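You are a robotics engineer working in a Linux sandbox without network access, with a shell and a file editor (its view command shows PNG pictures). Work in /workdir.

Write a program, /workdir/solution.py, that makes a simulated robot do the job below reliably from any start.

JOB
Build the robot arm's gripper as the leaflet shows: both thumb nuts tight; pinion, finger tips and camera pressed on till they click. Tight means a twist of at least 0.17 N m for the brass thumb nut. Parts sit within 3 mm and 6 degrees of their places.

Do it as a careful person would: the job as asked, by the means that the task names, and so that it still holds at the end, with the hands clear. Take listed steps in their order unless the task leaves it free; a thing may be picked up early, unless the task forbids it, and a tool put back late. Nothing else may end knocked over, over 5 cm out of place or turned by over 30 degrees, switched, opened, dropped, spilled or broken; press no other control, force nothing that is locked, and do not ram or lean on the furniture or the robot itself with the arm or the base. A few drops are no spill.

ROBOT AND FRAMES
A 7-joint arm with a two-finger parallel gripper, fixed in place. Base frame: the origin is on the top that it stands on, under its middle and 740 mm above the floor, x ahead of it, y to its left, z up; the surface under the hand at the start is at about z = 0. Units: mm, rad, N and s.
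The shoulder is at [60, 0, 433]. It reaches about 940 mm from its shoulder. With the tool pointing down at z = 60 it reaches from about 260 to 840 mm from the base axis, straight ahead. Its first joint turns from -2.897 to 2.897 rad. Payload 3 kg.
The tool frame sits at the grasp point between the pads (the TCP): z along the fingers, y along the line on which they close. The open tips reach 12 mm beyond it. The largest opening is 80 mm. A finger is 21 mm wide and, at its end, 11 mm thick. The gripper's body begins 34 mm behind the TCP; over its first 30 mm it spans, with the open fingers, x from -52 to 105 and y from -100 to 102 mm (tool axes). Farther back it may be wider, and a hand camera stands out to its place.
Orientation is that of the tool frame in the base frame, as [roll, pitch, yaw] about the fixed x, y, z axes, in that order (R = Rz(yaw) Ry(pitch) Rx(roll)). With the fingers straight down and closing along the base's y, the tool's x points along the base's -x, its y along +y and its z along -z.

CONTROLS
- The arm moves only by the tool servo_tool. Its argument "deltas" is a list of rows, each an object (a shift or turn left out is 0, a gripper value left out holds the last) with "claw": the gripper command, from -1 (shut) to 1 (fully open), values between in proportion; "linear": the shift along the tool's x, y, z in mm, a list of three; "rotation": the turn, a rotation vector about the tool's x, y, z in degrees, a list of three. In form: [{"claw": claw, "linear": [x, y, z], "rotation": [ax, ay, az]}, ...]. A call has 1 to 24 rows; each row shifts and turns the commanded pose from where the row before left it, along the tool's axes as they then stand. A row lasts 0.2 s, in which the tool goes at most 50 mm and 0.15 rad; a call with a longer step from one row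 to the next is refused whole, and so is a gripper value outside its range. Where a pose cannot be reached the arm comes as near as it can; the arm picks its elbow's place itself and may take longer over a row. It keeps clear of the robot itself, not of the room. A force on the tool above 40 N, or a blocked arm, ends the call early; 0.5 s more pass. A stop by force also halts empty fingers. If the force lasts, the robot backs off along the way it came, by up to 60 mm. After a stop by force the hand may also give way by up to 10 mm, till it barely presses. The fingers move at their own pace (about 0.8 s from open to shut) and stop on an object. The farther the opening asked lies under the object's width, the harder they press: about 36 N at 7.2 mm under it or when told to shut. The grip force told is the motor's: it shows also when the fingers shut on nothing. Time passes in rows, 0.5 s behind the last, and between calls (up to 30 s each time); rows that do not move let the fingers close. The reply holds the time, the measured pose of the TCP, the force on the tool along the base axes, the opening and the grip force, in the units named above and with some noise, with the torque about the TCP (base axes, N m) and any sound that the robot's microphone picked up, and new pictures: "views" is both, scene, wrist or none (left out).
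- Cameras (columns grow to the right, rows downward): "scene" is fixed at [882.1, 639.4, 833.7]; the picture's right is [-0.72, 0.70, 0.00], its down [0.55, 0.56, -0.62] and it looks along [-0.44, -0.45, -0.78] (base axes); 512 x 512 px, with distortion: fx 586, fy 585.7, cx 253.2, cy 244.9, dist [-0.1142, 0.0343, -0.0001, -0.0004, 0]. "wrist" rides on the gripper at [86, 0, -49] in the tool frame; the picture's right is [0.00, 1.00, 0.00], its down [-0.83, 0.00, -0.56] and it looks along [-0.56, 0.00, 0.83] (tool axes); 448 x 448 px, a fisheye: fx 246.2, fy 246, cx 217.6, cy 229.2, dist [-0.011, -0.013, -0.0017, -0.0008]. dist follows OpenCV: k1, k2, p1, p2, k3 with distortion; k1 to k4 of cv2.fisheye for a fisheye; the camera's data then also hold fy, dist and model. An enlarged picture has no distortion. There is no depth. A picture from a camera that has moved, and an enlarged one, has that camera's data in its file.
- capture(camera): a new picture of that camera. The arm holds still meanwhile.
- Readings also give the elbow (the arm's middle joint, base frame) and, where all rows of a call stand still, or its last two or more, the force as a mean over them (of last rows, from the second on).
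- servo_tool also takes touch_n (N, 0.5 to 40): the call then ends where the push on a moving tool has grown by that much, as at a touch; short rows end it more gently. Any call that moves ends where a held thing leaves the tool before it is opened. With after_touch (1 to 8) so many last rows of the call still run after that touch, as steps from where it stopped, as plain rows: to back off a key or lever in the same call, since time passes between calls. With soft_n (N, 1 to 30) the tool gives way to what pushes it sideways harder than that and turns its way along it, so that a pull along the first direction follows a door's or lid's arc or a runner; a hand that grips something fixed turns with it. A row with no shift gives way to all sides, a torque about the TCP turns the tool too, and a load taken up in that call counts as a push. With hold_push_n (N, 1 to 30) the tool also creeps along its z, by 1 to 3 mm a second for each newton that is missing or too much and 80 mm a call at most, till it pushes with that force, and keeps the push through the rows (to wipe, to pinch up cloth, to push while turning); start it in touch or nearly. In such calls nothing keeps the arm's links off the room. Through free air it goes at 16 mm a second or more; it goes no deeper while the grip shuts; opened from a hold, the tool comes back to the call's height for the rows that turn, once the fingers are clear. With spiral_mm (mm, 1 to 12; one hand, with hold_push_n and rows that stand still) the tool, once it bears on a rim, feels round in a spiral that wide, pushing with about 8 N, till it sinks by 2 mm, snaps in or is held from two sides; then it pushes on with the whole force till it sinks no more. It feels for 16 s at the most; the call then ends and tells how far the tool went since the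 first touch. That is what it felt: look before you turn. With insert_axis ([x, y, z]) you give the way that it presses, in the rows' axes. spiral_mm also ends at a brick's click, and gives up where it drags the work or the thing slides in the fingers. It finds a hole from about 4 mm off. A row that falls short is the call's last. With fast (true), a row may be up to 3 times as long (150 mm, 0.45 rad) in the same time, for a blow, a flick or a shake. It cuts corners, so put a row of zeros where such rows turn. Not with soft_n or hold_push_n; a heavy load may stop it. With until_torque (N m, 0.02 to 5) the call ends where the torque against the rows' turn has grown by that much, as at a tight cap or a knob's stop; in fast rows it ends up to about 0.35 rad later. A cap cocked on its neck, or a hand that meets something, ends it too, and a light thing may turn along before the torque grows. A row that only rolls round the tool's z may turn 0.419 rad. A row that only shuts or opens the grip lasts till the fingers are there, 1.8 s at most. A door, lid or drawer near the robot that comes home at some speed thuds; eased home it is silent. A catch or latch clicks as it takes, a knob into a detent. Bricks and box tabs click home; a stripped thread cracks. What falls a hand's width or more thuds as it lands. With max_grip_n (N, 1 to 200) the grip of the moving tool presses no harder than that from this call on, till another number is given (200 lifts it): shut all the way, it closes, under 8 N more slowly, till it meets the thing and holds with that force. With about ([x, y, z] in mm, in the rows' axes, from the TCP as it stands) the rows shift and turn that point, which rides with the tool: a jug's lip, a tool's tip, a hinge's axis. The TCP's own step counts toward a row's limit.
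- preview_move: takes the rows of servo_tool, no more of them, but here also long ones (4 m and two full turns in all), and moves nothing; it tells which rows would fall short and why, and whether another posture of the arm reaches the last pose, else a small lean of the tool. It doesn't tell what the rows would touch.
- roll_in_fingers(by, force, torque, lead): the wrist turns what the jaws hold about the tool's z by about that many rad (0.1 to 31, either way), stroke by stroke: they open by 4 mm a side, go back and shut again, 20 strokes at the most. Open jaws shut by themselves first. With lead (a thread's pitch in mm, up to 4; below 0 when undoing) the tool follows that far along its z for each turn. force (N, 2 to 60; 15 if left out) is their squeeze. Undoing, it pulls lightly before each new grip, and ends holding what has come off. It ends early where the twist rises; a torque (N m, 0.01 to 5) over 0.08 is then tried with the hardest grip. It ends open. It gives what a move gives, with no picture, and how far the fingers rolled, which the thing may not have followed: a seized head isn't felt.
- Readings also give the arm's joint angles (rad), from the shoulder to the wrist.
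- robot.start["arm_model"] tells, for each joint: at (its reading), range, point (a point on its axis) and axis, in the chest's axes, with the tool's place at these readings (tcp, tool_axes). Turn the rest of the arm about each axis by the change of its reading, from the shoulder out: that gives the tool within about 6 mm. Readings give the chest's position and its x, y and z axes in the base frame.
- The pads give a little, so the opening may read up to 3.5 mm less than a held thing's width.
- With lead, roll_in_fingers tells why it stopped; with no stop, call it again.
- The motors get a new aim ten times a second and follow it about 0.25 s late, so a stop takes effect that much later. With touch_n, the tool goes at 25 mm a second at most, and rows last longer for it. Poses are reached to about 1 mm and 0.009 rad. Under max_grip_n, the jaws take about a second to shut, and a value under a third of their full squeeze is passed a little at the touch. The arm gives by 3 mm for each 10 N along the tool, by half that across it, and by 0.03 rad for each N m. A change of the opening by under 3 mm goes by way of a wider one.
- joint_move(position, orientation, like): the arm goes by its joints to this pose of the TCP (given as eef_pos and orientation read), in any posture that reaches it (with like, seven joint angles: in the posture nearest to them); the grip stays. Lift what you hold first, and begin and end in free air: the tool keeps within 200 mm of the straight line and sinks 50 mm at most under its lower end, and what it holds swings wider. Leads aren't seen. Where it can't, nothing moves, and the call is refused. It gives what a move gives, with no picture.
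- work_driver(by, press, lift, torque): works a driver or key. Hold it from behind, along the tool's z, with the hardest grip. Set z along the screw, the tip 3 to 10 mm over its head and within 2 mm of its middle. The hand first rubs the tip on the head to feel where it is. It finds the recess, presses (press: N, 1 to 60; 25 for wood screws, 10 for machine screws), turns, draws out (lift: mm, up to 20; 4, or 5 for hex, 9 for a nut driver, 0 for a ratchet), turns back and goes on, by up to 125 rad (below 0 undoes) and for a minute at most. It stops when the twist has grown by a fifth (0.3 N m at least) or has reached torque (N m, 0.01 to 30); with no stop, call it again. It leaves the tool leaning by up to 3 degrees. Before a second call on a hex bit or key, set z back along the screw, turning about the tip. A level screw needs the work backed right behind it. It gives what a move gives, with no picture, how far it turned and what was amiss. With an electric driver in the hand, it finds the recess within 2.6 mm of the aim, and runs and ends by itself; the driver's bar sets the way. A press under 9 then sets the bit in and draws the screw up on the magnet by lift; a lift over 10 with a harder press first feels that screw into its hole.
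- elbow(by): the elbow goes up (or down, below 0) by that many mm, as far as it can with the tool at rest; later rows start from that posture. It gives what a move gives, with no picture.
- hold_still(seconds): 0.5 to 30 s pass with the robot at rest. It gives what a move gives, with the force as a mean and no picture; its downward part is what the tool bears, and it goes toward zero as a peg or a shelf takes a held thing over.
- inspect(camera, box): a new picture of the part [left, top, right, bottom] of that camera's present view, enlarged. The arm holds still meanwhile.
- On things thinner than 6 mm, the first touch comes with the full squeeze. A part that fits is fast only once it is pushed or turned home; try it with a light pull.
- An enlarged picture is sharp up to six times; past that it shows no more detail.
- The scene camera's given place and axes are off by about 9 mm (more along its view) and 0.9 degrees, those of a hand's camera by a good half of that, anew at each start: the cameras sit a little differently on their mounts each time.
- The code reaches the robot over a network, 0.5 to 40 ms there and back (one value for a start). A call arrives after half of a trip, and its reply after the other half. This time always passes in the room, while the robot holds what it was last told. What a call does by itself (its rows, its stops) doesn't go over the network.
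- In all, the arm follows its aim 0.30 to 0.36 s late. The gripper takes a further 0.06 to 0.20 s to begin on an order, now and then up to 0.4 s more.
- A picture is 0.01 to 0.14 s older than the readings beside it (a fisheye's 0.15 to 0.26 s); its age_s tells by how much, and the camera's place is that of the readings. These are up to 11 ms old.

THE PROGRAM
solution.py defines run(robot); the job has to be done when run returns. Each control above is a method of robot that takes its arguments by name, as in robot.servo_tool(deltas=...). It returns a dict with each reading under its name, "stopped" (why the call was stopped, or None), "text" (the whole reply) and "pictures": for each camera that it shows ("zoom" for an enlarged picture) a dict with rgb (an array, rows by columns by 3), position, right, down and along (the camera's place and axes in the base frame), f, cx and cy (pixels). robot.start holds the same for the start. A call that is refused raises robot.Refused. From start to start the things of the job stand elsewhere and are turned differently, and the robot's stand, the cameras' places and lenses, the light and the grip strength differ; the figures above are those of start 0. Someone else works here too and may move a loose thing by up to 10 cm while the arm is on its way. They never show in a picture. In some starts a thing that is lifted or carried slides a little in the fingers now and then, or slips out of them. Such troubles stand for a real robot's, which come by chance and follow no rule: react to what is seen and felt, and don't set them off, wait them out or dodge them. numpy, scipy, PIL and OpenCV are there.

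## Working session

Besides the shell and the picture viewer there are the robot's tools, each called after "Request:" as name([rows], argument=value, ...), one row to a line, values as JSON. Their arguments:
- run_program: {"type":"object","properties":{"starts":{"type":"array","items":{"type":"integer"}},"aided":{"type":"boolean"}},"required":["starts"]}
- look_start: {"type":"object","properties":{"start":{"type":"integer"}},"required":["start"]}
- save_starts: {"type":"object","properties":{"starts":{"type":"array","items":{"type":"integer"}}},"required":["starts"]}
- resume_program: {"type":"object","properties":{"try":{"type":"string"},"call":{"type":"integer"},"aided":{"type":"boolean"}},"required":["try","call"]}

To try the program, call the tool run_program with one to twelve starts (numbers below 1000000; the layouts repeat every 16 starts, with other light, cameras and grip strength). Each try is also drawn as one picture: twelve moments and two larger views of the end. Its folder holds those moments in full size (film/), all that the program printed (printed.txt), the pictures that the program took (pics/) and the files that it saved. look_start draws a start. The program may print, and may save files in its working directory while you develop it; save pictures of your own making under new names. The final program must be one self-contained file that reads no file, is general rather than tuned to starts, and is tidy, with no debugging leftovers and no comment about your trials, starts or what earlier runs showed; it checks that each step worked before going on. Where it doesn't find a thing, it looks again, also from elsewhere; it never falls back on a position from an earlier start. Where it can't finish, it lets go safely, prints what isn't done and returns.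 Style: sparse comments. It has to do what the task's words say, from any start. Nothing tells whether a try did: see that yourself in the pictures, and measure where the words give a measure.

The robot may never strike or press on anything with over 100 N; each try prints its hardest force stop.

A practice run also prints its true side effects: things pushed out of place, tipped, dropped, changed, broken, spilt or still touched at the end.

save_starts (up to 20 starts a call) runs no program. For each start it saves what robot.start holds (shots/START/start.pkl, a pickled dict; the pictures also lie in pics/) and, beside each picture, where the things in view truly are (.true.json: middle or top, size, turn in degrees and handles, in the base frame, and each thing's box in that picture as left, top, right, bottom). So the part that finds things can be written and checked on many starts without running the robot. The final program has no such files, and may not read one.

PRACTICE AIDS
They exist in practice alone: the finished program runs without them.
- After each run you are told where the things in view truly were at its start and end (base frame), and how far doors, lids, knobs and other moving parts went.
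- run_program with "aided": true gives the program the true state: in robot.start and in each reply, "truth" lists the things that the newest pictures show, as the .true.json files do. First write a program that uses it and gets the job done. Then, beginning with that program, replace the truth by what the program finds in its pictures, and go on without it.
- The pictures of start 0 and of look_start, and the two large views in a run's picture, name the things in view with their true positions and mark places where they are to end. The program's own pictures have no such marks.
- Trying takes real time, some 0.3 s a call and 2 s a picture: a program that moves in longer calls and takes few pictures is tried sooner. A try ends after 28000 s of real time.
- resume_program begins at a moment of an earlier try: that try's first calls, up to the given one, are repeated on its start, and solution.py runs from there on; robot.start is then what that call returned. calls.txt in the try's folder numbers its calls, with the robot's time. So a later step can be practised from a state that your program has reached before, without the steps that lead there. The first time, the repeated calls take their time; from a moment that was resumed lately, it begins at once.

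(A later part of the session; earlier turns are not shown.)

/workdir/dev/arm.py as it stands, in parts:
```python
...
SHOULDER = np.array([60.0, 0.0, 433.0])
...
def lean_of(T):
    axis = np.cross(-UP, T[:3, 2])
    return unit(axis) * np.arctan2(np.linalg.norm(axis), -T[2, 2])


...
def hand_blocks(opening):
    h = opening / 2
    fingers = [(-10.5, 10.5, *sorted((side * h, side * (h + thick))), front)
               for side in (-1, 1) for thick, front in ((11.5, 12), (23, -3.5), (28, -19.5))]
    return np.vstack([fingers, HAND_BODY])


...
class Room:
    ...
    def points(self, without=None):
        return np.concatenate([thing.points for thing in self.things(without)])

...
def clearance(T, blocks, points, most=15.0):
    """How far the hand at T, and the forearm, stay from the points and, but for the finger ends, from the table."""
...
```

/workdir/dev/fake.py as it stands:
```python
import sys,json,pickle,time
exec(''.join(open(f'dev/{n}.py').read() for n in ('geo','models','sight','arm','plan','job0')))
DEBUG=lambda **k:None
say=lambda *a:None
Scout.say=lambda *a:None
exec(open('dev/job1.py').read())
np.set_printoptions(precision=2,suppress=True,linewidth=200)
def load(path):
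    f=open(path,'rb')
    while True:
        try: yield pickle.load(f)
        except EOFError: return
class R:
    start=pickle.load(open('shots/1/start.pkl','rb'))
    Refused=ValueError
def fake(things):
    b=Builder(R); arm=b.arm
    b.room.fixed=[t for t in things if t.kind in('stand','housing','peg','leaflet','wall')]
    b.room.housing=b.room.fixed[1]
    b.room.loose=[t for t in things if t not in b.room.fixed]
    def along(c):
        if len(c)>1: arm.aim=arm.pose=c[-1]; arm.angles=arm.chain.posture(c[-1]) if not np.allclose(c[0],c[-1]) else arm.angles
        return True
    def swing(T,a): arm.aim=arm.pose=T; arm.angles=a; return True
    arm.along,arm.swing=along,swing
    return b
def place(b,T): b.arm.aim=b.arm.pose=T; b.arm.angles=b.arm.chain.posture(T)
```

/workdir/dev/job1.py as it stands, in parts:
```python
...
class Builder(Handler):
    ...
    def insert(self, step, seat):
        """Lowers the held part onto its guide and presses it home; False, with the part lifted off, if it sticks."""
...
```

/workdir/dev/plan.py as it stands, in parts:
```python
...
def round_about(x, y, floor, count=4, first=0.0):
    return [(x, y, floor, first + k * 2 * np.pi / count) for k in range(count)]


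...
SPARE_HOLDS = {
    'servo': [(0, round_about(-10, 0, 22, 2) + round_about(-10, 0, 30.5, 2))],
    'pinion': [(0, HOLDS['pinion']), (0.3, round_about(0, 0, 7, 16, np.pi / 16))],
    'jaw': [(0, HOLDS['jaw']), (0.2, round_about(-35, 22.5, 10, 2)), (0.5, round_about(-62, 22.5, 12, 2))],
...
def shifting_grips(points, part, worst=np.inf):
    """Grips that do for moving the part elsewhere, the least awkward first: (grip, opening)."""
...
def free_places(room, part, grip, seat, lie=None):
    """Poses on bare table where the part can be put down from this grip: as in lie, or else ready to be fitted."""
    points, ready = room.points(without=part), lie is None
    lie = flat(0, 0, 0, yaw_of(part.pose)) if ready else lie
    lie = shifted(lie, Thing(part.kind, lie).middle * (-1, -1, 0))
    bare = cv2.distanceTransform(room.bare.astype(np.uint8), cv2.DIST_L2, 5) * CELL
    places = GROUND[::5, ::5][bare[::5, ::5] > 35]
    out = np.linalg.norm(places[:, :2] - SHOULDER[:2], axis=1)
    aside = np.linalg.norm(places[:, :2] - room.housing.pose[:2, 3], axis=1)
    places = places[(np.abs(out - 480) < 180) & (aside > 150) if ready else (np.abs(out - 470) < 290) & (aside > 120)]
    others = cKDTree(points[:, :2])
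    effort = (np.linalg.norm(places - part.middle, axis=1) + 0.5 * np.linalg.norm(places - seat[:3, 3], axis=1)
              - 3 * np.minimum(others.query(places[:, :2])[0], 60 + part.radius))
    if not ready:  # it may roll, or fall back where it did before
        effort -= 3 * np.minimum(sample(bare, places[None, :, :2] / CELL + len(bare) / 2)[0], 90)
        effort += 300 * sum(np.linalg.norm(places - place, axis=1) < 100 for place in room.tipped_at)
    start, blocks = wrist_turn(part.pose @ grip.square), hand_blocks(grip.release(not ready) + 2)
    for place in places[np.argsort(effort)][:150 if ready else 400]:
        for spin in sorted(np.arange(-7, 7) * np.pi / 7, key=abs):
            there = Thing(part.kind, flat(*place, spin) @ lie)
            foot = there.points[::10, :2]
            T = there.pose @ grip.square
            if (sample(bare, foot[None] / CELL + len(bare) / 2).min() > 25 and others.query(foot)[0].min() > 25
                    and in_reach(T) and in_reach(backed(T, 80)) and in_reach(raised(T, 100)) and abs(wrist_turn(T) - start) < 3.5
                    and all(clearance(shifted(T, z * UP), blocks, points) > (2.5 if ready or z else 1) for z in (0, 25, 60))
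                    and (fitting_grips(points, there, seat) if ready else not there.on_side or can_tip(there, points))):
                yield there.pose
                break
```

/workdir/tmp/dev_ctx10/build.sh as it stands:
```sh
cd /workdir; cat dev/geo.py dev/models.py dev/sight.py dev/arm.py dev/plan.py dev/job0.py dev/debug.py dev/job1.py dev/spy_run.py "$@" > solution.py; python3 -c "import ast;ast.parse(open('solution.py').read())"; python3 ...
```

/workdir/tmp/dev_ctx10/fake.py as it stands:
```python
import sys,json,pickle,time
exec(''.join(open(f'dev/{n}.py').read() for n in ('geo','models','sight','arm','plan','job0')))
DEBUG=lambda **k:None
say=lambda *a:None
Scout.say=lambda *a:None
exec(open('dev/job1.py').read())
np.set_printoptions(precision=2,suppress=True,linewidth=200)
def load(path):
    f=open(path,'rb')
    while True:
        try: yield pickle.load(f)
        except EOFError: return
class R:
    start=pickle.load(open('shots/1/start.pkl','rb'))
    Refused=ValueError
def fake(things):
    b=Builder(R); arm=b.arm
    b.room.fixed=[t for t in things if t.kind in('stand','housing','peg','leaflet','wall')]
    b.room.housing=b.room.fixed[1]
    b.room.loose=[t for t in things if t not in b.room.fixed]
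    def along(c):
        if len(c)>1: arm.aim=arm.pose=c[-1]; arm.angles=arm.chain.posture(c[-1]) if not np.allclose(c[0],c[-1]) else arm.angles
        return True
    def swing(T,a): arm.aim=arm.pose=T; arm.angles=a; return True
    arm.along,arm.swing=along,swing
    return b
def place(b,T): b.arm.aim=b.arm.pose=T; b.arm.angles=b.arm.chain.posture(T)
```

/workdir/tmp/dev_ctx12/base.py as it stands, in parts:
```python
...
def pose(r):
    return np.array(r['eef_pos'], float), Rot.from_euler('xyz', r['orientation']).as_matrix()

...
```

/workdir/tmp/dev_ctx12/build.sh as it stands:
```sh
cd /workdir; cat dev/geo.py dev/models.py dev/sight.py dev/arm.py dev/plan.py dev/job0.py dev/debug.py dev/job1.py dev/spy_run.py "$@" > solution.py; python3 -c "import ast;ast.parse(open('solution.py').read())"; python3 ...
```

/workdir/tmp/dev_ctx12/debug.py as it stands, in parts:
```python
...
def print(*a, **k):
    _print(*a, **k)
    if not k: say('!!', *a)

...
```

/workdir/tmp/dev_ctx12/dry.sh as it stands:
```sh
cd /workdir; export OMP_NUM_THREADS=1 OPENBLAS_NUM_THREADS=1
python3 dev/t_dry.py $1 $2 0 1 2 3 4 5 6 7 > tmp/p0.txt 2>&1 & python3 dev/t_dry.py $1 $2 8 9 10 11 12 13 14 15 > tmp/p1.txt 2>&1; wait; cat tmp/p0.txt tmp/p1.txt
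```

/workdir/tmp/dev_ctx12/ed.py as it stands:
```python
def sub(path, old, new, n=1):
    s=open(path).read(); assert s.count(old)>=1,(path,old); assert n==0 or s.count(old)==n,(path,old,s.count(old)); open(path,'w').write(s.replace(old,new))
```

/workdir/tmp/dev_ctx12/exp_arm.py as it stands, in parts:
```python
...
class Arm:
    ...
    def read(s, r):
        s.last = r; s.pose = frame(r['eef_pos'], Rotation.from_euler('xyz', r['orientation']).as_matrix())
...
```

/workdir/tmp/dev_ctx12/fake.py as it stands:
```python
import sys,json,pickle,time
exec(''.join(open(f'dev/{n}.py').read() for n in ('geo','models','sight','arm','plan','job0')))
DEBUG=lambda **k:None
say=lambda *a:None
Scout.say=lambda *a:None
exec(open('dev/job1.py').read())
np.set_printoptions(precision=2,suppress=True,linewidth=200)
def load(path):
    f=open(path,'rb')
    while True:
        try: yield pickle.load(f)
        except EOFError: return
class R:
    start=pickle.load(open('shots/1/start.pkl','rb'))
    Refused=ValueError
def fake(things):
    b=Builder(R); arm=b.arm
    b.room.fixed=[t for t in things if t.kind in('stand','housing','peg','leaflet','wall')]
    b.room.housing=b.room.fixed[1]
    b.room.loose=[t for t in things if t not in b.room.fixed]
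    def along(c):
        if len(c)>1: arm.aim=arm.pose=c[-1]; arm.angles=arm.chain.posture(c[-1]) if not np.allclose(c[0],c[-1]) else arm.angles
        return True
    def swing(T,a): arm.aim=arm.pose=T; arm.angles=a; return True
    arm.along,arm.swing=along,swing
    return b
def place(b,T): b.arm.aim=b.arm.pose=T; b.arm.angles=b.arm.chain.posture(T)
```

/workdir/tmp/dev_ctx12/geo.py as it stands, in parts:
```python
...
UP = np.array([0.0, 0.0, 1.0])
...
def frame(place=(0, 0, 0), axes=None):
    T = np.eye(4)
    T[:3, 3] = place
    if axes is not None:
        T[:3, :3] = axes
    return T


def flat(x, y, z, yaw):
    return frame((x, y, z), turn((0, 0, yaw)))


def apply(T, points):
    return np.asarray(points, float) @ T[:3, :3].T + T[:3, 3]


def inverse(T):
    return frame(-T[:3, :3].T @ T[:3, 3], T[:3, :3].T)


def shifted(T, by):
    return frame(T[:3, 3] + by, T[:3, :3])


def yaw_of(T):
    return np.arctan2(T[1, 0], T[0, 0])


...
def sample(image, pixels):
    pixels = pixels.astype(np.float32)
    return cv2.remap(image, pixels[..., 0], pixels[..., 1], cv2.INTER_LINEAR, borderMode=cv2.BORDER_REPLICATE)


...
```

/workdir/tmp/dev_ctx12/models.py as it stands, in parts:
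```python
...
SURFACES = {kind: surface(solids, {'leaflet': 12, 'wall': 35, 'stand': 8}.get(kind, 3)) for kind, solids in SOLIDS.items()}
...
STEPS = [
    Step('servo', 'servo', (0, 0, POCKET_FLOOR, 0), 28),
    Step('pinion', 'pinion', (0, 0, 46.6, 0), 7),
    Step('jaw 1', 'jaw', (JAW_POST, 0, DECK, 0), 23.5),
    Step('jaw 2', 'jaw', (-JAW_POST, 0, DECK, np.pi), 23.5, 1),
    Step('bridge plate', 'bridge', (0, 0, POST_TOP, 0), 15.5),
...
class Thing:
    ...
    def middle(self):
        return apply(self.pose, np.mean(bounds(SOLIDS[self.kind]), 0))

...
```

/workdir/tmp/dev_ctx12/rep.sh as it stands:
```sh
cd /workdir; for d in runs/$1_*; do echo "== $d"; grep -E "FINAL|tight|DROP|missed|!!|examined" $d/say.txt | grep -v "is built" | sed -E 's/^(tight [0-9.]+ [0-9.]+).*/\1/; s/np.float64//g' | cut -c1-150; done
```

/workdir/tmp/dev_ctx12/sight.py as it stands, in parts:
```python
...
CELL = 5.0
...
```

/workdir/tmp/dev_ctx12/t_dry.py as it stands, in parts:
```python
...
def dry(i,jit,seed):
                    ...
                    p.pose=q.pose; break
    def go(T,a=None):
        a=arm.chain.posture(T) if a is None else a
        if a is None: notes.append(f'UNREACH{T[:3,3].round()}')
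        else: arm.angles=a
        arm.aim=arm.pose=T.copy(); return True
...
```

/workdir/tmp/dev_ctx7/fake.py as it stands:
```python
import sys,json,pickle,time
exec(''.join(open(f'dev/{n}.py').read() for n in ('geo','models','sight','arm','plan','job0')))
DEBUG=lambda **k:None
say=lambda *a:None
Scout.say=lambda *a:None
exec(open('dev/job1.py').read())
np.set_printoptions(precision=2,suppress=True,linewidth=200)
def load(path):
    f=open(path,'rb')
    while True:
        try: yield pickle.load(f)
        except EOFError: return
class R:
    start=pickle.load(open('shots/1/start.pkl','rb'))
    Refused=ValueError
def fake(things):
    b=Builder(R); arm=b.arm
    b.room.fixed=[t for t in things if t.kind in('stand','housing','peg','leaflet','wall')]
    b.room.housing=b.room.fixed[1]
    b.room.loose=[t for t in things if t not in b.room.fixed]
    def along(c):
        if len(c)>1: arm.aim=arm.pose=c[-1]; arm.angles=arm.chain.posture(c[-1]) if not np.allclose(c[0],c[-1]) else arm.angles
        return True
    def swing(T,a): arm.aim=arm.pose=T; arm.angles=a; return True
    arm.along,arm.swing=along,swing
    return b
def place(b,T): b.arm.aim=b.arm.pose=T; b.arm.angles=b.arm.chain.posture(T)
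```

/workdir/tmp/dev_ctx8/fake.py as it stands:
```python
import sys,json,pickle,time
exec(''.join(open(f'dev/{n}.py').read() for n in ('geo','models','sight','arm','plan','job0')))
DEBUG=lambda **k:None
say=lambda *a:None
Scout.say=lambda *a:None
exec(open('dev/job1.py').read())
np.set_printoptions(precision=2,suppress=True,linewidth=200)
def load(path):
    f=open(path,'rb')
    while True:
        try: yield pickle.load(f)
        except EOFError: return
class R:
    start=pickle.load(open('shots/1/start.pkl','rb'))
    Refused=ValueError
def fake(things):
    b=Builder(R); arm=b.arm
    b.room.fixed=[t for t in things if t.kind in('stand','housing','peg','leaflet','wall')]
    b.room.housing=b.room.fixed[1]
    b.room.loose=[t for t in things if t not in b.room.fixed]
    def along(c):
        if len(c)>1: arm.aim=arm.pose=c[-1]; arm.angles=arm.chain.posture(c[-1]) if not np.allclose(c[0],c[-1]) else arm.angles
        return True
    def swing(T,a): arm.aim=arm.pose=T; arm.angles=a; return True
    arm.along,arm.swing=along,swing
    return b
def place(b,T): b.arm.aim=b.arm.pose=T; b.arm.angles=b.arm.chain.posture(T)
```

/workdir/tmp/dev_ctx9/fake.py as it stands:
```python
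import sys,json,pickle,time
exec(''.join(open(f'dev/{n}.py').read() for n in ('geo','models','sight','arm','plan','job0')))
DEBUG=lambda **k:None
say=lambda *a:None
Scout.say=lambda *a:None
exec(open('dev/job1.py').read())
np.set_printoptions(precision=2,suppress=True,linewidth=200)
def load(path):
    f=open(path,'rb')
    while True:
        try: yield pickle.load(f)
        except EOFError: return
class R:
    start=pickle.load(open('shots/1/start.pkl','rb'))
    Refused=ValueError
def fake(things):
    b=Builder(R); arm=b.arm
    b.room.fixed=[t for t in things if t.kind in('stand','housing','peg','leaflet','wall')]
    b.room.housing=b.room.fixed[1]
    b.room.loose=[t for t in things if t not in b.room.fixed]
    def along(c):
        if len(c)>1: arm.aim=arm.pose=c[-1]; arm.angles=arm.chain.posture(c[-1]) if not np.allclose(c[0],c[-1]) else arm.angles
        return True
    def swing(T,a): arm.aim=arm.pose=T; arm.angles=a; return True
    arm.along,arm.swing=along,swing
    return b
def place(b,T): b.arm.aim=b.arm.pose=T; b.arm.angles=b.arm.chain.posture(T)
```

```bash
cd /workdir; for s in 363 366 365; do echo "#### $s"; sed 's/np.float64//g' runs/062_start$s/say.txt | sed -n '/== bridge/,/== thumb nut 1/p' | cut -c1-170; done
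```

```text
#### 363
== bridge plate 205.0
located bridge [184.1  82.1] 24 0.81 0.98
shift bridge ((0, 0, 7), 0.88, 0, 0)
close [-0.1 -0.3] 0.005 0.86
down 227.4 [-311.1 -105.8   23.6] F [ 0.7  0.2 -0.1] w 42.2
set down 238.7 [-376.4  139.6   30.1] F [ 0.4 -0.5 -1.2] w 27.1 stopped in row 10: the force on the tool changed b
located bridge [125.1 326. ] 101 0.84 0.84
close [-0.2 -0.7] -0.0 0.91
down 256.2 [-375.2  134.8   34.9] F [0.2 0.1 0.3] w 41.9
missed 256.2 [-375.2  134.8   34.9] F [0.2 0.1 0.3] w 41.9
!! Bridge plate: the fingers did not close on the bridge.
examined bridge [124.4 325.4   8. ] up [0. 0. 1.] low -0.0 0.86 3 [('plate', [125.0, 325.0, 8.0], -79.0, 0)]
close [ 0.1 -0.3] -0.001 1.0
down 294.1 [-375.1  135.3   18.7] F [-0.6  0.5  0.2] w 23.8
held [ 0.6  0.  -1.1] [-0.2 -0.   0. ] 0.99 w 15.1 16.0 ('true', array([-0.5, -0.5, -0. ]), 0)
DROPPED 298.6 [-374.9  134.7   39.1] F [ 0.2 -0.3  0.4] w 0.1 stopped in row 1: the held thing left the tool; th
!! Bridge plate: the bridge slipped out of the fingers.
examined bridge [125.3 324.7   8. ] up [0. 0. 1.] low -0.0 0.82 3 [('plate', [125.0, 325.0, 8.0], -79.0, 0)]
close [0.2 0.5] -0.002 0.98
down 325.8 [-374.3  134.7   37.4] F [0.  0.6 0.6] w 24.1
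missed 325.8 [-374.3  134.7   37.4] F [0.  0.6 0.6] w 24.1
!! Bridge plate: the fingers did not close on the bridge.
examined bridge [125.2 325.    8. ] up [0. 0. 1.] low -0.0 0.8 3 [('plate', [125.0, 325.0, 8.0], -79.0, 0)]
shift bridge ((0, 0, 7), 0.1, 0, 0)
shift bridge ((0, 0, 7), 0, 0, 0)
shift bridge ((0, 0, 7), 0.2, 0, 0)
close [ 0.3 -0.6] 0.002 0.92
down 362.5 [-374.7  135.2   21.6] F [0.7 0.1 0.8] w 41.9
DROPPED 366.5 [-375.5  136.7   46.2] F [0.2 0.2 0. ] w 0.0
!! Bridge plate: the bridge slipped out of the fingers.
examined bridge [125.1 327.2   8. ] up [0. 0. 1.] low -0.0 0.85 3 [('plate', [125.0, 327.0, 8.0], -81.0, 0)]
close [ 0.2 -0.2] -0.002 0.99
down 403.4 [-374.6  136.6   19.4] F [0.1 0.6 0.7] w 30.0
held [ 0.3  0.  -0.3] [ 0.1 -0.1  0. ] 0.95 w 15.2 16.0 ('true', array([ 0.3,  0.2, -0. ]), 0)
slide [ 0.1 -0.   3.2] [ 0.    -0.013  0.   ] 3.9 0.95 0.45 ('true', array([-0.3,  0.4,  4.1]), 0) SLID
!! Bridge plate: it does not sit right in the fingers.
set down 422.5 [-174.9  -39.5   23.5] F [0.4 0.3 0.7] w 15.2 stopped in row 12: the force on the tool changed b
examined bridge [324.9 150.1   8. ] up [0. 0. 1.] low 0.0 0.86 3 [('plate', [325.0, 150.0, 8.0], 0.0, 0)]
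close [0.5 0.4] 0.002 0.94
down 458.6 [-174.4  -39.3   19.6] F [ 0.1  0.5 -0.2] w 42.0
held [-0.2  0.  -0.2] [-0.3 -0.  -0. ] 0.99 w 27.1 28.0 ('true', array([-0.4, -0.2, -0. ]), 0)
slide [-0. -0. -0.] [ 0. -0.  0.] 0.0 0.99 0.71 ('true', array([-0.4, -0.4,  0.2]), 0) 
in 475.3 [ 0.2  0.2 78.3] F [0.3 0.6 0.5] w 27.1 stopped in row 7: the force on the tool changed by
pressed, left -0.3 477.1 [ 0.9  0.8 78. ] F [-0.2  0.   4.3] w 27.1
seated [-0.5  0.2] -0.006 0.57 [(array([-0.1,  1. , 67.8]), 0.0, 0)]
== thumb nut 1 482.4
#### 366
== bridge plate 279.3
located bridge [158.7 179.2] 34 0.88 0.73
shift bridge ((0, 0, 7), 0.88, -4, 0)
close [-0.  -0.2] 0.001 0.79
down 294.1 [-333.6   -5.4   22.7] F [-1.  -0.5  0. ] w 42.2
set down 305.6 [-374.3  145.4   22.5] F [ 0.4 -1.1  1.6] w 26.9 stopped in row 13: the force on the tool changed b
located bridge [124.9 325.9] 86 0.85 0.83
close [-0.2 -0.2] -0.002 0.99
down 324.4 [-375.5  135.9   34.4] F [-0.6 -0.6 -0.5] w 41.4
missed 324.4 [-375.5  135.9   34.4] F [-0.6 -0.6 -0.5] w 41.4
!! Bridge plate: the fingers did not close on the bridge.
examined bridge [124.7 325.7   8. ] up [0. 0. 1.] low -0.0 0.88 3 [('plate', [125.0, 326.0, 8.0], -94.0, 0)]
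close [ 0.1 -0.3] 0.001 0.96
down 352.3 [-375.8  135.1   18.9] F [-1.1 -0.6 -0.5] w 41.4
held [ 0.7  0.  -0.6] [-0.4 -0.1 -0. ] 1.0 w 27.2 28.0 ('true', array([ 0.5, -0.1,  0. ]), 0)
slide [-0. -0. -0.] [ 0. -0.  0.] 0.0 1.0 0.72 ('true', array([ 0.3, -0.5, -0.2]), 0) 
in 369.6 [-0.9  0.1 77.4] F [0.5 0.7 3.4] w 27.2
pressed, left -0.7 371.5 [-0.1  0.6 77.2] F [-0.4  0.   4.6] w 27.2
seated [-0.6 -0.1] 0.001 0.55 [(array([-0.1, -0.1, 67.4]), -180.0, 0)]
== thumb nut 1 377.8
#### 365
== bridge plate 314.1
located bridge [ 667.9 -409.1] 19 0.84 0.91
close [0.2 0.3] -0.001 1.0
down 332.5 [-261.5 -124.4   19.1] F [-0.1  0.   0.4] w 30.1
held [ 0.   0.  -0.6] [-0.2 -0.   0. ] 0.99 w 15.0 16.0 ('true', array([0.1, 0.4, 0. ]), 0)
slide [-0. -0. -0.] [0. 0. 0.] 0.0 1.0 0.5 ('true', array([ 0.3, -0.1,  0.1]), 0) 
!! Bridge plate: it does not sit right in the fingers.
set down 351.3 [164.3 113.1  19.1] F [-1.5 -0.5 -0.4] w 15.0 stopped in row 13: the force on the tool changed b
located bridge [ 199.9 -275.5] 83 0.88 0.88
close [-0.1  0.1] 0.002 0.94
down 369.5 [164.3 113.2  20.1] F [-0.4 -0.2 -0.1] w 41.6
held [-0.5  0.   0.5] [ 0.1  0.  -0. ] 0.9 w 26.7 28.0 ('true', array([0.3, 0.4, 0. ]), 0)
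slide [-0. -0. -0.] [ 0. -0.  0.] 0.0 0.99 0.77 ('true', array([ 0.1, -0.6, -0.7]), 0) 
in 386.6 [ 0.5  0.  78.4] F [0.5 0.2 0.8] w 26.7 stopped in row 8: the force on the tool changed by
pressed, left -0.6 388.4 [ 0.6 -0.1 78.4] F [-0.  -0.   4.4] w 26.7
seated [0.1 0.5] -0.003 0.47 [(array([ 0.1, -0.4, 67.6]), -45.0, 0)]
== thumb nut 1 393.9
```

```bash
cd /workdir; cat dev/spy.py; python3 dev/spy.py 062_start363 246 257 . j | cut -c1-420; python3 dev/spy.py 062_start363 318 326 . j | cut -c1-420; python3 dev/spy.py 062_start366 316 325 . j| cut -c1-420
```

```text
import sys,re
run,t0,t1=sys.argv[1],float(sys.argv[2]),float(sys.argv[3]); pat=sys.argv[4] if len(sys.argv)>4 else ''
for l in open(f'runs/{run}/spy.txt'):
    m=re.search(r'time: ([0-9.]+)',l)
    if m and t0<=float(m[1])<=t1 and re.search(pat,l):
        f=l.strip().split(' | '); g=lambda k:next((x.split(': ',1)[1] for x in f if x.startswith(k)),'')
        rest=[x for x in f[1:] if not x.startswith(('time','eef','orient','contact','mean','moment','grip_w','grasp','joint','stops so','pictures'))]
        print(re.sub(r"\{'position.*\}",'',f[0]),m[1],g('eef'),'F',g('contact'),'w',g('grip_w'),g('joint angles') if len(sys.argv)>5 else '',' '.join(rest)[:330])
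195 joint_move  rows=0 246.5 [111.3, 413.1, 189.7] F [1.1, 0.1, 0.2] w 39.7 [1.435, 0.143, 0.012, 2.674, -0.012, 0.321, -0.265] 
196 hold_still {'seconds': 0.5} rows=0 247.5 [111.2, 413.0, 189.4] F [0.5, 0.0, -0.3] w 39.7 [1.435, 0.143, 0.012, 2.672, -0.012, 0.323, -0.265] 
198 servo_tool {'max_grip_n': 200} rows=1 249.2 [111.2, 413.0, 189.4] F [-0.4, 0.2, -0.3] w 41.9 [1.435, 0.143, 0.012, 2.672, -0.012, 0.323, -0.265] 
199 joint_move  rows=0 250.5 [124.8, 326.0, 119.8] F [-1.0, -0.2, 0.2] w 41.9 [1.375, 0.29, -0.012, 2.871, -0.051, -0.021, -0.339] 
200 servo_tool {} rows=3 251.7 [125.1, 326.4, 49.5] F [0.5, -0.7, 1.0] w 41.9 [1.389, 0.592, -0.024, 2.761, -0.049, -0.209, -0.335] 
201 hold_still {'seconds': 0.5} rows=0 252.7 [125.1, 326.4, 49.7] F [-0.2, 0.1, 0.2] w 41.9 [1.389, 0.592, -0.023, 2.761, -0.049, -0.211, -0.335] 
203 servo_tool {'touch_n': 6} rows=4 254.2 [125.0, 325.1, 33.9] F [-0.6, 1.0, 0.4] w 41.9 [1.391, 0.654, -0.024, 2.733, -0.049, -0.246, -0.335] 
204 servo_tool {} rows=3 255.4 [125.0, 325.1, 34.1] F [-0.2, 0.1, 0.2] w 41.9 [1.391, 0.654, -0.024, 2.735, -0.049, -0.246, -0.335] 
205 servo_tool {'touch_n': 5} rows=3 256.2 [125.0, 325.1, 34.1] F [0.2, 0.1, 0.3] w 41.9 [1.391, 0.654, -0.024, 2.735, -0.049, -0.248, -0.335] out of reach, approached as far as the arm can: row 1 (row 1: the arm would meet the robot's body; short by 5.0 mm and 0.0 rad)
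243 servo_tool {'max_grip_n': 200} rows=1 320.0 [114.0, 354.3, 119.2] F [-0.6, -0.8, 0.7] w 24.1 [1.384, 0.316, 0.01, 2.794, -0.098, 0.033, -2.105] 
244 servo_tool {} rows=1 320.9 [113.1, 354.9, 130.9] F [-0.7, 0.3, -0.7] w 24.1 [1.372, 0.269, 0.026, 2.806, -0.096, 0.07, -2.103] 
245 joint_move  rows=0 322.0 [125.4, 324.7, 132.3] F [0.4, -0.2, 0.2] w 24.1 [1.358, 0.232, 0.01, 2.889, -0.009, 0.021, -1.95] 
246 servo_tool {} rows=3 323.2 [125.4, 324.2, 47.0] F [-1.0, -0.5, 0.3] w 24.1 [1.374, 0.6, -0.01, 2.761, -0.033, -0.216, -1.93] 
247 hold_still {'seconds': 0.5} rows=0 324.2 [125.3, 324.3, 46.9] F [0.8, 0.6, 0.6] w 24.1 [1.374, 0.6, -0.01, 2.761, -0.033, -0.218, -1.93] 
249 servo_tool {'touch_n': 6} rows=4 325.8 [125.9, 325.0, 36.6] F [0.0, 0.6, 0.6] w 24.1 [1.374, 0.642, -0.012, 2.74, -0.035, -0.237, -1.93] out of reach, approached as far as the arm can: row 4 (row 4: the arm would meet the robot's body; short by 3.0 mm and 0.0 rad)
237 servo_tool {'max_grip_n': 200} rows=1 316.8 [135.7, 412.2, 186.5] F [0.0, -0.1, 0.6] w 41.4 [1.332, 0.161, 0.052, 2.66, -0.033, 0.326, -0.07] 
238 joint_move  rows=0 318.3 [124.6, 325.7, 120.1] F [0.4, -0.1, 0.4] w 41.4 [1.353, 0.288, -0.002, 2.873, -0.084, -0.021, -0.063] 
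239 servo_tool {} rows=3 319.6 [124.2, 325.2, 47.9] F [-0.7, 0.3, -0.7] w 41.4 [1.386, 0.599, -0.028, 2.761, -0.077, -0.218, -0.061] 
240 hold_still {'seconds': 0.5} rows=0 320.6 [124.2, 325.3, 47.8] F [0.6, -0.2, -0.3] w 41.4 [1.386, 0.599, -0.028, 2.761, -0.077, -0.22, -0.061] 
242 servo_tool {'touch_n': 6} rows=4 322.2 [124.4, 325.6, 34.0] F [-0.4, 0.7, 0.9] w 41.4 [1.388, 0.654, -0.028, 2.733, -0.073, -0.248, -0.061] 
243 servo_tool {} rows=3 323.5 [124.4, 325.6, 34.1] F [0.0, 0.2, -0.3] w 41.4 [1.388, 0.654, -0.028, 2.733, -0.073, -0.248, -0.061] 
244 servo_tool {'touch_n': 5} rows=3 324.4 [124.4, 325.6, 34.0] F [-0.6, -0.6, -0.5] w 41.4 [1.388, 0.654, -0.028, 2.733, -0.073, -0.248, -0.061] out of reach, approached as far as the arm can: row 1 (row 1: the arm would meet the robot's body; short by 5.0 mm and 0.0 rad)
```

```bash
cd /workdir; cat > tmp/body.py <<'EOF'
exec(open('dev/fake.py').read())
import glob
pts=Thing('stand',np.eye(4)).points
from collections import defaultdict
ev=[];ok=[]
for f in sorted(glob.glob('runs/0[3456]*/spy.txt')):
    for l in open(f):
        m=re.search(r'eef_pos: (\[.*?\]).*?orientation: (\[.*?\]).*?grip_width: ([\d.-]+)',l)
        if not m: continue
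        p=json.loads(m[1])
        if np.hypot(*p[:2])>480 or p[2]>200: continue
        T=frame(p,Rotation.from_euler('xyz',json.loads(m[2])).as_matrix())
        hit="meet the robot" in l
        if hit or p[2]<60:
            B=hand_blocks(float(m[3])); 
            cs=[clearance(shifted(T,1000*UP),B[k:k+1],pts+1000*UP,30) for k in range(len(B))]
            k=int(np.argmin(cs))
            (ev if hit else ok).append((round(cs[k],1),k,f[5:17],np.round(p),round(np.linalg.norm(lean_of(T)),2),round(np.degrees(yaw_of(T)))))
for e in sorted(ev,key=lambda e:e[0]): print('HIT',*e)
seen=set()
for e in sorted(ok,key=lambda e:e[0]):
    key=(e[1],tuple(e[3]//20))
    if e[0]<13 and key not in seen: seen.add(key); print('ok',*e)
EOF
timeout 550 python3 tmp/body.py | cut -c1-100 | head -90
```

```text
Traceback (most recent call last):
  File "/workdir/tmp/body.py", line 16, in <module>
    cs=[clearance(shifted(T,1000*UP),B[k:k+1],pts+1000*UP,30) for k in range(len(B))]
        ~~~~~~~~~^^^^^^^^^^^^^^^^^^^^^^^^^^^^^^^^^^^^^^^^^^^^
  File "<string>", line 1142, in clearance
  File "<string>", line 40, in apply
ValueError: matmul: Input operand 1 has a mismatch in its core dimension 0, with gufunc signature (n?,k),(k,m?)->(n?,m?) (size 3 is different from 0)
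```

```bash
cd /workdir; python3 - <<'EOF'
s=open('tmp/body.py').read()
s=s.replace("cs=[clearance(shifted(T,1000*UP),B[k:k+1],pts+1000*UP,30) for k in range(len(B))]","""x,y,z=apply(inverse(T),pts).T
            cs=[np.sqrt((np.maximum([np.abs(x-(x0+x1)/2)-(x1-x0)/2,np.abs(y-(y0+y1)/2)-(y1-y0)/2,z-fr],0)**2).sum(0).min()) for x0,x1,y0,y1,fr in B]""")
open('tmp/body.py','w').write(s)
EOF
timeout 550 python3 tmp/body.py | cut -c1-100 | head -90
```

```text
HIT 2.3 6 062_start363 [126. 325.  37.] 0.0 11
HIT 3.8 11 059_start130 [243. 220.  32.] 0.0 -145
HIT 6.5 11 062_start363 [125. 325.  34.] 0.0 -80
HIT 6.7 11 042_start43/ [126. 326.  32.] 0.0 -99
HIT 6.8 11 041_start47/ [  1. 326.  33.] 0.01 -85
HIT 6.8 11 062_start366 [124. 326.  34.] 0.0 -94
HIT 7.8 11 048_start94/ [126. 326.  34.] 0.0 -88
HIT 10.7 6 049_start100 [217. 260.  51.] 0.0 -90
HIT 10.8 6 049_start100 [217. 260.  50.] 0.0 -90
HIT 10.8 6 049_start100 [217. 260.  50.] 0.0 -90
HIT 11.3 6 049_start100 [217. 261.  50.] 0.0 -90
HIT 81.4 10 042_start63/ [-48. 298. 166.] 0.2 82
HIT 81.5 10 042_start63/ [-48. 298. 166.] 0.2 82
HIT 81.5 10 042_start63/ [-48. 298. 166.] 0.2 82
HIT 81.5 10 042_start63/ [-48. 298. 166.] 0.2 82
HIT 81.5 10 042_start63/ [-48. 298. 166.] 0.2 82
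HIT 81.5 10 042_start63/ [-48. 298. 166.] 0.2 82
HIT 81.5 10 042_start63/ [-48. 298. 166.] 0.2 82
HIT 81.5 10 042_start63/ [-48. 298. 166.] 0.2 82
HIT 81.5 10 042_start63/ [-48. 298. 166.] 0.2 82
HIT 81.5 10 042_start63/ [-48. 298. 166.] 0.2 82
HIT 81.5 10 042_start63/ [-48. 298. 166.] 0.2 82
HIT 81.5 10 042_start63/ [-48. 298. 166.] 0.2 82
HIT 81.5 10 042_start63/ [-48. 298. 166.] 0.2 82
HIT 81.5 10 042_start63/ [-48. 298. 166.] 0.2 82
HIT 81.5 10 042_start63/ [-48. 298. 166.] 0.2 82
HIT 81.5 10 042_start63/ [-48. 298. 166.] 0.2 82
HIT 81.5 10 042_start63/ [-48. 298. 166.] 0.2 82
HIT 81.5 10 042_start63/ [-48. 298. 166.] 0.2 82
HIT 81.5 10 042_start63/ [-48. 298. 166.] 0.2 82
HIT 81.5 10 042_start63/ [-48. 298. 166.] 0.2 82
HIT 81.5 10 042_start63/ [-48. 298. 166.] 0.2 82
HIT 81.5 10 042_start63/ [-48. 298. 166.] 0.2 82
HIT 81.5 10 042_start63/ [-48. 298. 166.] 0.2 82
HIT 81.5 10 042_start63/ [-48. 298. 166.] 0.2 82
HIT 81.5 10 042_start63/ [-48. 298. 166.] 0.2 82
HIT 81.5 10 042_start63/ [-48. 298. 166.] 0.2 82
HIT 81.5 10 042_start63/ [-48. 298. 166.] 0.2 82
HIT 81.5 10 042_start63/ [-48. 298. 166.] 0.2 82
HIT 81.5 10 042_start63/ [-48. 298. 166.] 0.2 82
HIT 81.5 10 042_start63/ [-48. 298. 166.] 0.2 82
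HIT 81.5 10 042_start63/ [-48. 298. 166.] 0.2 82
HIT 81.5 10 042_start63/ [-48. 298. 166.] 0.2 82
HIT 81.5 10 042_start63/ [-48. 298. 166.] 0.2 82
HIT 81.5 10 042_start63/ [-48. 298. 166.] 0.2 82
HIT 81.5 10 042_start63/ [-48. 298. 166.] 0.2 82
HIT 81.5 10 042_start63/ [-48. 298. 166.] 0.2 82
HIT 81.5 10 042_start63/ [-48. 298. 166.] 0.2 82
HIT 81.5 10 042_start63/ [-48. 298. 166.] 0.2 82
HIT 81.5 10 042_start63/ [-48. 298. 166.] 0.2 82
HIT 81.5 10 042_start63/ [-48. 298. 166.] 0.2 82
HIT 81.5 10 042_start63/ [-48. 298. 166.] 0.2 82
HIT 81.5 10 042_start63/ [-48. 298. 166.] 0.2 82
HIT 81.5 10 042_start63/ [-48. 298. 166.] 0.2 82
HIT 81.5 10 042_start63/ [-48. 298. 166.] 0.2 82
HIT 81.5 10 042_start63/ [-48. 298. 166.] 0.2 82
HIT 81.5 10 042_start63/ [-48. 298. 166.] 0.2 82
HIT 81.5 10 042_start63/ [-48. 298. 166.] 0.2 82
HIT 81.5 10 042_start63/ [-48. 298. 166.] 0.2 82
HIT 81.5 10 042_start63/ [-48. 298. 166.] 0.2 82
HIT 81.5 10 042_start63/ [-48. 298. 166.] 0.2 82
HIT 81.5 10 042_start63/ [-48. 298. 166.] 0.2 82
HIT 81.5 10 042_start63/ [-48. 298. 166.] 0.2 82
HIT 81.5 10 042_start63/ [-48. 298. 166.] 0.2 82
HIT 81.5 10 042_start63/ [-48. 298. 166.] 0.2 82
HIT 81.5 10 042_start63/ [-48. 298. 166.] 0.2 82
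HIT 81.5 10 042_start63/ [-48. 298. 166.] 0.2 82
HIT 81.5 10 042_start63/ [-48. 298. 166.] 0.2 82
HIT 81.5 10 042_start63/ [-48. 298. 166.] 0.2 82
HIT 81.5 10 042_start63/ [-48. 298. 166.] 0.2 82
HIT 81.5 10 042_start63/ [-48. 298. 166.] 0.2 82
HIT 81.5 10 042_start63/ [-48. 298. 166.] 0.2 82
HIT 81.5 10 042_start63/ [-48. 298. 166.] 0.2 82
HIT 81.5 10 042_start63/ [-48. 298. 166.] 0.2 82
HIT 81.5 10 042_start63/ [-48. 298. 166.] 0.2 82
HIT 81.5 10 042_start63/ [-48. 298. 166.] 0.2 82
HIT 81.5 10 042_start63/ [-48. 298. 166.] 0.2 82
HIT 81.5 10 042_start63/ [-48. 298. 166.] 0.2 82
HIT 81.5 10 042_start63/ [-48. 298. 166.] 0.2 82
HIT 81.5 10 042_start63/ [-48. 298. 166.] 0.2 82
HIT 81.5 10 042_start63/ [-48. 298. 166.] 0.2 82
HIT 81.5 10 042_start63/ [-48. 298. 166.] 0.2 82
HIT 81.5 10 042_start63/ [-48. 298. 166.] 0.2 82
HIT 81.5 10 042_start63/ [-48. 298. 166.] 0.2 82
HIT 81.5 10 042_start63/ [-48. 298. 166.] 0.2 82
HIT 81.5 10 042_start63/ [-48. 298. 166.] 0.2 82
HIT 81.5 10 042_start63/ [-48. 298. 166.] 0.2 82
HIT 81.5 10 042_start63/ [-48. 298. 166.] 0.2 82
HIT 81.5 10 042_start63/ [-48. 298. 166.] 0.2 82
HIT 81.5 10 042_start63/ [-48. 298. 166.] 0.2 82
```

```bash
cd /workdir; timeout 550 python3 tmp/body.py | cut -c1-100 | grep -v "042_start63/ .-48" | uniq | tail -n +10 | head -50
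```

```text
HIT 11.3 6 049_start100 [217. 261.  50.] 0.0 -90
HIT 88.8 3 042_start63/ [-46. 300. 173.] 0.2 68
HIT 88.9 3 042_start63/ [-46. 300. 173.] 0.2 68
HIT 89.5 3 042_start63/ [-46. 300. 174.] 0.2 68
HIT 89.6 3 042_start63/ [-46. 300. 174.] 0.2 68
HIT 92.7 3 042_start63/ [ -1. 307. 176.] 0.0 51
ok 1.5 6 062_start363 [125. 324.  47.] 0.0 11
ok 1.8 6 037_start0/s [146. 199.  23.] 0.9 176
ok 2.1 6 062_start363 [125. 325.  38.] 0.0 -169
ok 2.8 6 062_start363 [125. 326.  18.] 0.0 -169
ok 3.1 6 042_start46/ [163. 182.  22.] 0.88 -145
ok 3.2 6 045_start63/ [249. 250.  41.] 0.1 -64
ok 3.4 12 049_start103 [116. 223.  16.] 0.83 -105
ok 3.5 11 041_start47/ [  3. 322.  50.] 0.01 -84
ok 3.8 11 059_start130 [244. 220.  38.] 0.0 -145
ok 4.2 6 052_start127 [250. 251.  39.] 0.1 -64
ok 4.4 12 053_start135 [ 93. 220.  17.] 0.83 -90
ok 4.6 6 059_start130 [257. 196.  43.] 0.0 -86
ok 4.7 6 049_start108 [175.  84.  31.] 0.83 -169
ok 5.0 6 047_start85/ [186. 156.  31.] 0.83 -153
ok 5.2 11 041_start47/ [  1. 324.  35.] 0.01 -85
ok 5.2 6 061_start134 [ 203. -229.   47.] 0.9 -144
ok 5.3 6 062_start367 [-45. 297.  38.] 0.2 60
ok 5.5 6 061_start134 [ 184. -243.   52.] 0.9 -144
ok 5.6 6 061_start134 [ 183. -244.   27.] 0.9 -144
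ok 5.7 11 052_start117 [206. 142.  22.] 0.5 -153
ok 5.7 6 052_start123 [190.  84.  23.] 0.88 -156
ok 6.0 6 049_start106 [188. 137.  23.] 0.76 160
ok 6.1 6 049_start108 [164.  81.  17.] 0.83 -169
ok 6.3 6 049_start103 [117. 232.  31.] 0.83 -105
ok 6.3 11 049_start108 [164.  82.  17.] 0.83 -169
ok 6.3 6 053_start133 [177. 152.  18.] 0.83 -153
ok 6.4 11 048_start94/ [128. 325.  48.] 0.0 -88
ok 6.5 10 038_start36/ [216. 261.  31.] 0.0 -9
ok 6.5 11 062_start363 [125. 325.  34.] 0.0 -80
ok 6.6 11 053_start135 [114. 226.  17.] 0.83 -104
ok 6.6 10 062_start367 [ -0. 298.  31.] 0.0 66
ok 7.2 11 049_start103 [227. 269.  31.] 0.01 -126
ok 7.3 6 062_start367 [-47. 296.  18.] 0.2 60
ok 7.4 10 038_start36/ [217. 261.  15.] 0.0 -9
ok 7.4 6 049_start108 [167.  62.  25.] 0.88 172
ok 7.4 10 062_start367 [  1. 300.  31.] 0.01 66
ok 7.5 10 045_start47/ [ -0. 299.  14.] 0.0 66
ok 7.5 6 047_start76/ [158. 123.  23.] 0.88 -175
ok 7.5 6 053_start135 [ 94. 226.  22.] 0.83 -89
ok 7.6 6 062_start363 [242. 268.  31.] 0.0 -35
ok 7.6 10 062_start367 [ -0. 298.  45.] 0.0 67
ok 7.9 11 049_start103 [227. 269.  14.] 0.0 -126
ok 7.9 6 062_start363 [242. 269.  14.] 0.0 -35
ok 8.1 6 060_start300 [240. 282.  16.] 0.85 -41
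```

```bash
cd /workdir; cat > tmp/e.py <<'EOF'
import sys; sys.path.insert(0,'dev')
from ed import sub
sub('dev/plan.py', """    others = cKDTree(points[:, :2])
""", """    others, stand = cKDTree(points[:, :2]), cKDTree(SURFACES['stand'][:, :2])
""")
sub('dev/plan.py', """              - 3 * np.minimum(others.query(places[:, :2])[0], 60 + part.radius))
""", """              - 3 * np.minimum(others.query(places[:, :2])[0], 60 + part.radius) + 200 * (stand.query(places[:, :2])[0] < 125))
""")
EOF
python3 tmp/e.py; sh dev/dry.sh 0.3 6 | cut -c1-160; sh dev/build.sh
```

```text
0 6 ok 10 g15 ser pin jaw jaw bri* bri nut nut tip* tip tip cam
1 6 ok 10 g15 ser pin jaw jaw bri nut* nut nut tip tip* tip cam* cam
2 6 ok 7 g15 ser* ser pin* pin jaw jaw bri nut* nut nut tip tip cam
3 6 ok 6 g15 ser* ser pin jaw jaw bri* bri nut nut tip tip* tip cam
4 6 FAIL stuck [('servo', array([613.,  36.]), -2)] 6 g15 <Servo: the hand cannot get at the servo.> <Servo: the hand cannot get at the servo.> <Servo: the hand
5 6 ok 9 g15 ser pin jaw jaw bri* bri nut nut tip* tip tip cam* cam
6 6 ok 7 g15 ser* ser pin jaw jaw bri* bri nut nut tip* tip tip cam
7 6 ok 8 g15 ser* ser pin jaw jaw bri* bri nut nut tip* tip tip* tip cam
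8 6 ok 8 g15 ser* ser pin jaw jaw* jaw bri* bri nut* nut nut tip tip cam
9 6 ok 5 g15 ser pin jaw jaw bri nut nut tip tip cam
10 6 ok 8 g15 ser pin jaw jaw bri* bri nut nut tip tip* tip cam* cam
11 6 ok 7 g15 ser* ser pin jaw jaw bri* bri nut nut tip tip* tip cam
12 6 ok 6 g15 ser pin jaw jaw bri* bri nut nut tip* tip tip cam
13 6 ok 9 g15 ser pin* pin jaw* jaw jaw* jaw bri nut nut* nut tip* tip tip cam
14 6 ok 6 g15 ser pin jaw* jaw jaw* jaw bri* bri nut nut tip tip cam
15 6 ok 8 g15 ser pin jaw* jaw jaw* jaw bri nut nut* nut tip* tip tip* tip cam* cam
```

```bash
cd /workdir; cat > tmp/mc2.py <<'EOF'
exec(open('dev/fake.py').read())
LAY=pickle.load(open('dev/layouts.pkl','rb'))
rng=np.random.default_rng(1); out=[]
for i in map(int,sys.argv[1:]):
    d=LAY[i]; housing=Thing('housing',d['H']); leaflet=Thing('leaflet',d['L'])
    back=apply(inverse(housing.pose),leaflet.pose[:3,3])[1]
    room=Room(); room.housing=housing
    room.fixed+=[housing,Thing('peg',d['H']),leaflet,Thing('wall',housing.pose@flat(0,back,0,np.pi*(back>0)))]
    parts=[Thing(*p[:2]) for p in d['parts']]
    bare=cv2.morphologyEx(d['bare'].astype(np.uint8),cv2.MORPH_CLOSE,np.ones((41,41),np.uint8))>0
    for p in parts:
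        room.loose=parts; room.fitted=[]
        tree=cKDTree(room.points(p)[:,:2]); n=0; bad=[]
        k=max(j for j,s in enumerate(STEPS) if s.kind==p.kind)
        room.loose=[]; room.fitted=[Thing(s.kind,housing.pose@s.seat) for s in STEPS[:k]]
        pts=room.points()
        for _ in range(300):
            a=rng.uniform(0,6.28); q=Thing(p.kind,flat(*p.middle[:2]+rng.uniform(50,100)*np.array([np.cos(a),np.sin(a)]),0,rng.uniform(-.5,.5))@flat(*-p.middle[:2],0,0)@p.pose)
            if tree.query(q.points[:,:2])[0].min()>15 and sample(bare.astype(np.float32),q.points[None,::10,:2]/CELL+220).min()>.5:
                n+=1
                rq=np.linalg.norm(q.middle[:2]-SHOULDER[:2])
                if rq<790 and not any(True for _ in islice(shifting_grips(pts,q),1)):
                    near=min((cKDTree(t.points[:,:2]).query(q.points[:,:2])[0].min().round(),t.kind) for t in room.fixed)
                    bad.append(f'{near[1]}{near[0]:.0f}'); out.append((i,q.kind,q.pose))
                if n==12: break
        if bad: print(i,p.kind,p.middle[:2].round(),n,len(bad),*bad,flush=True)
pickle.dump(out,open(f'tmp/box{sys.argv[1]}.pkl','wb'))
EOF
export OMP_NUM_THREADS=1; timeout 570 python3 tmp/mc2.py 0 1 2 3 4 5 6 7 > tmp/a0.txt & timeout 570 python3 tmp/mc2.py 8 9 10 11 12 13 14 15 > tmp/a1.txt; wait; cat tmp/a0.txt tmp/a1.txt
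```

```text
1 tip [235. 109.] 12 1 stand21
11 bridge [185.  82.] 12 1 stand25
15 nut [-48. 295.] 12 1 stand34
```

```bash
cd /workdir; ls -la tmp/box*.pkl; sed -n 50,70p dev/t_dry.py; cat > tmp/d4.py <<'EOF'
import sys
sys.argv=['x','0.3','6']
src=open('dev/t_dry.py').read()
src=src.replace("    def go(T,a=None):","    print([(p.kind,p.middle[:2].round(),round(np.degrees(yaw_of(p.pose)))) for p in room.loose], housing.pose[:2,3], apply(leaflet.pose,[(-210,0,0),(210,0,0)]).round()); global B; B=b\n    def go(T,a=None):")
exec(src)
say=lambda *a:print(*a)
dry(4,0.3,6)
EOF
OMP_NUM_THREADS=1 python3 tmp/d4.py 2>&1 | cut -c1-600 | head -30
```

```text
-rw-r--r-- 1 agent agent 291 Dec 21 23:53 tmp/box0.pkl
-rw-r--r-- 1 agent agent 465 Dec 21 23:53 tmp/box8.pkl
    b.locate=locate2
    def insert(step,seat):
        P=seat@inverse(b.held.pose)
        if clearance(P,hand_blocks(b.grip.width+6),room.points())<.3: notes.append('TIGHTSEAT')
        go(P); arm.clicked=True; return True
    b.insert=insert; b.screw_down=lambda *a:None; b.is_seated=lambda p,s:True; b.glance=lambda p:p
    globals()['print']=lambda *a:notes.append('<'+' '.join(map(str,a))+'>')
    go(frame(pickle.load(open(f'shots/{i}/start.pkl','rb'))['eef_pos'],down(np.pi))); t=time.time()
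    notes.append(f'g{b.gauge()(arm.pose):.0f}')
    if not b.go_and_look(housing.pose[:3,3]+30*UP,200,250): notes.append('NOFIRST')
    try:
        b.clear_surroundings()
        for s in STEPS: b.fit(s)
        res='ok'
    except GiveUp as e: res=f'FAIL {e} {[(p.kind,p.pose[:2,3].round(),round(np.degrees(yaw_of(p.pose)))) for p in room.loose if p.kind==STEPS[len(room.fitted)].kind]}'
    b.withdraw()
    del globals()['print']
    print(i,seed,res,round(time.time()-t),' '.join(notes)[:400],flush=True)
    return b
if __name__=='__main__':
    for i in sys.argv[3:]: dry(int(i),float(sys.argv[1]),int(sys.argv[2]))
[('servo', array([603.,  37.]), -2), ('jaw', array([682., 188.]), -124), ('jaw', array([817., 235.]), 127), ('bridge', array([364., 137.]), -166), ('pinion', array([651., 279.]), 169), ('tip', array([618., 212.]), -79), ('tip', array([382.,  53.]), 172), ('nut', array([394., 319.]), 124), ('nut', array([216., 260.]), -107), ('camera', array([342., 286.]), 76)] [501.02 191.25] [[372.   2.   0.]
 [792.  17.   0.]]
4 6 FAIL stuck [('servo', array([613.,  36.]), -2)] 7 g15 <== servo 0.0> <make room jaw 109 False> <make room tip 157 False> <make room tip 186 False> <Servo: the hand cannot get at the servo.> <make room jaw 109 False> <make room tip 157 False> <make room tip 186 False> <Servo: the hand cannot get at the servo.> <make room jaw 109 False> <make room tip 157 False> <make room tip 186 False> <Servo: the hand cannot get at the servo.>
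```

```bash
cd /workdir; cat > tmp/sv2.py <<'EOF'
exec(open('dev/fake.py').read())
ims=[]
for run in ('062_start361','062_start362','062_start364','062_start367'):
    for d in load(f'runs/{run}/log.pkl'):
        if 'close' in d and d['part'][0]=='servo':
            ims.append(cv2.resize(d['close']['picture']['rgb'],(300,300))); break
cv2.imwrite('tmp/a.png',np.hstack(ims)[...,::-1])
EOF
python3 tmp/sv2.py
```

```text
(no output)
```

View /workdir/tmp/a.png

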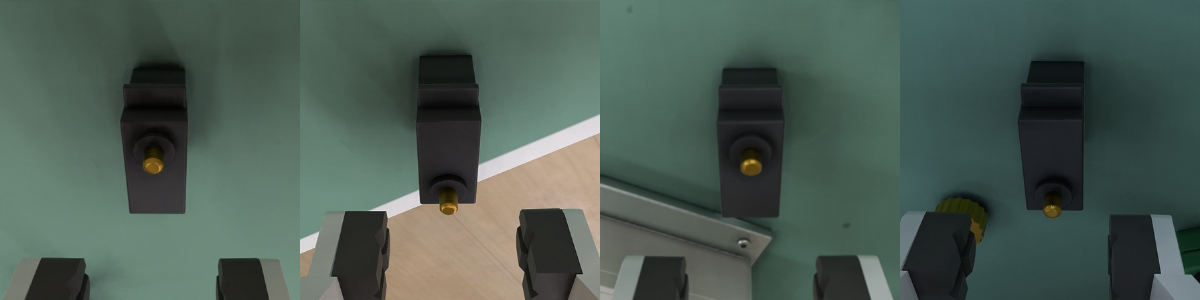

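```bash
cd /workdir; cat > tmp/e.py <<'EOF'
import sys; sys.path.insert(0,'dev')
from ed import sub
sub('dev/plan.py', """    'servo': [(0, round_about(-10, 0, 22, 2) + round_about(-10, 0, 30.5, 2))],
""", """    'servo': [(0, round_about(-10, 0, 22, 2) + round_about(-10, 0, 30.5, 2)), (1.8, round_about(-10, 0, 31.2, 2, np.pi / 2))],
""")
EOF
python3 tmp/e.py; OMP_NUM_THREADS=1 python3 tmp/d4.py 2>&1 | cut -c1-600 | tail -1; for s in 7 8 9 10 11 12; do sh dev/dry.sh 0.4 $s | grep -v " ok " | cut -c1-250; done; sh dev/build.sh
```

```text
4 6 ok 9 g15 <== servo 0.0> <shift servo ((-10, 0, 31.2), 0, 0, 0)> ser* ser <== pinion 0.0> pin <== jaw 1 0.0> jaw <== jaw 2 0.0> <shift jaw ((0, 0, 26.5), -0.35, 0, 0)> jaw* jaw <== bridge plate 0.0> bri <== thumb nut 1 0.0> nut <== thumb nut 2 0.0> nut <== finger tip 1 0.0> tip <== finger tip 2 0.0> tip <== camera 0.0> cam
5 9 FAIL stuck [('camera', array([ 278., -130.]), 140)] 14 g15 ser pin jaw jaw bri* bri nut nut tip tip <Camera: the hand cannot get at the camera.> <Camera: the hand cannot get at the camera.> <Camera: the hand cannot get at the camera.>
```

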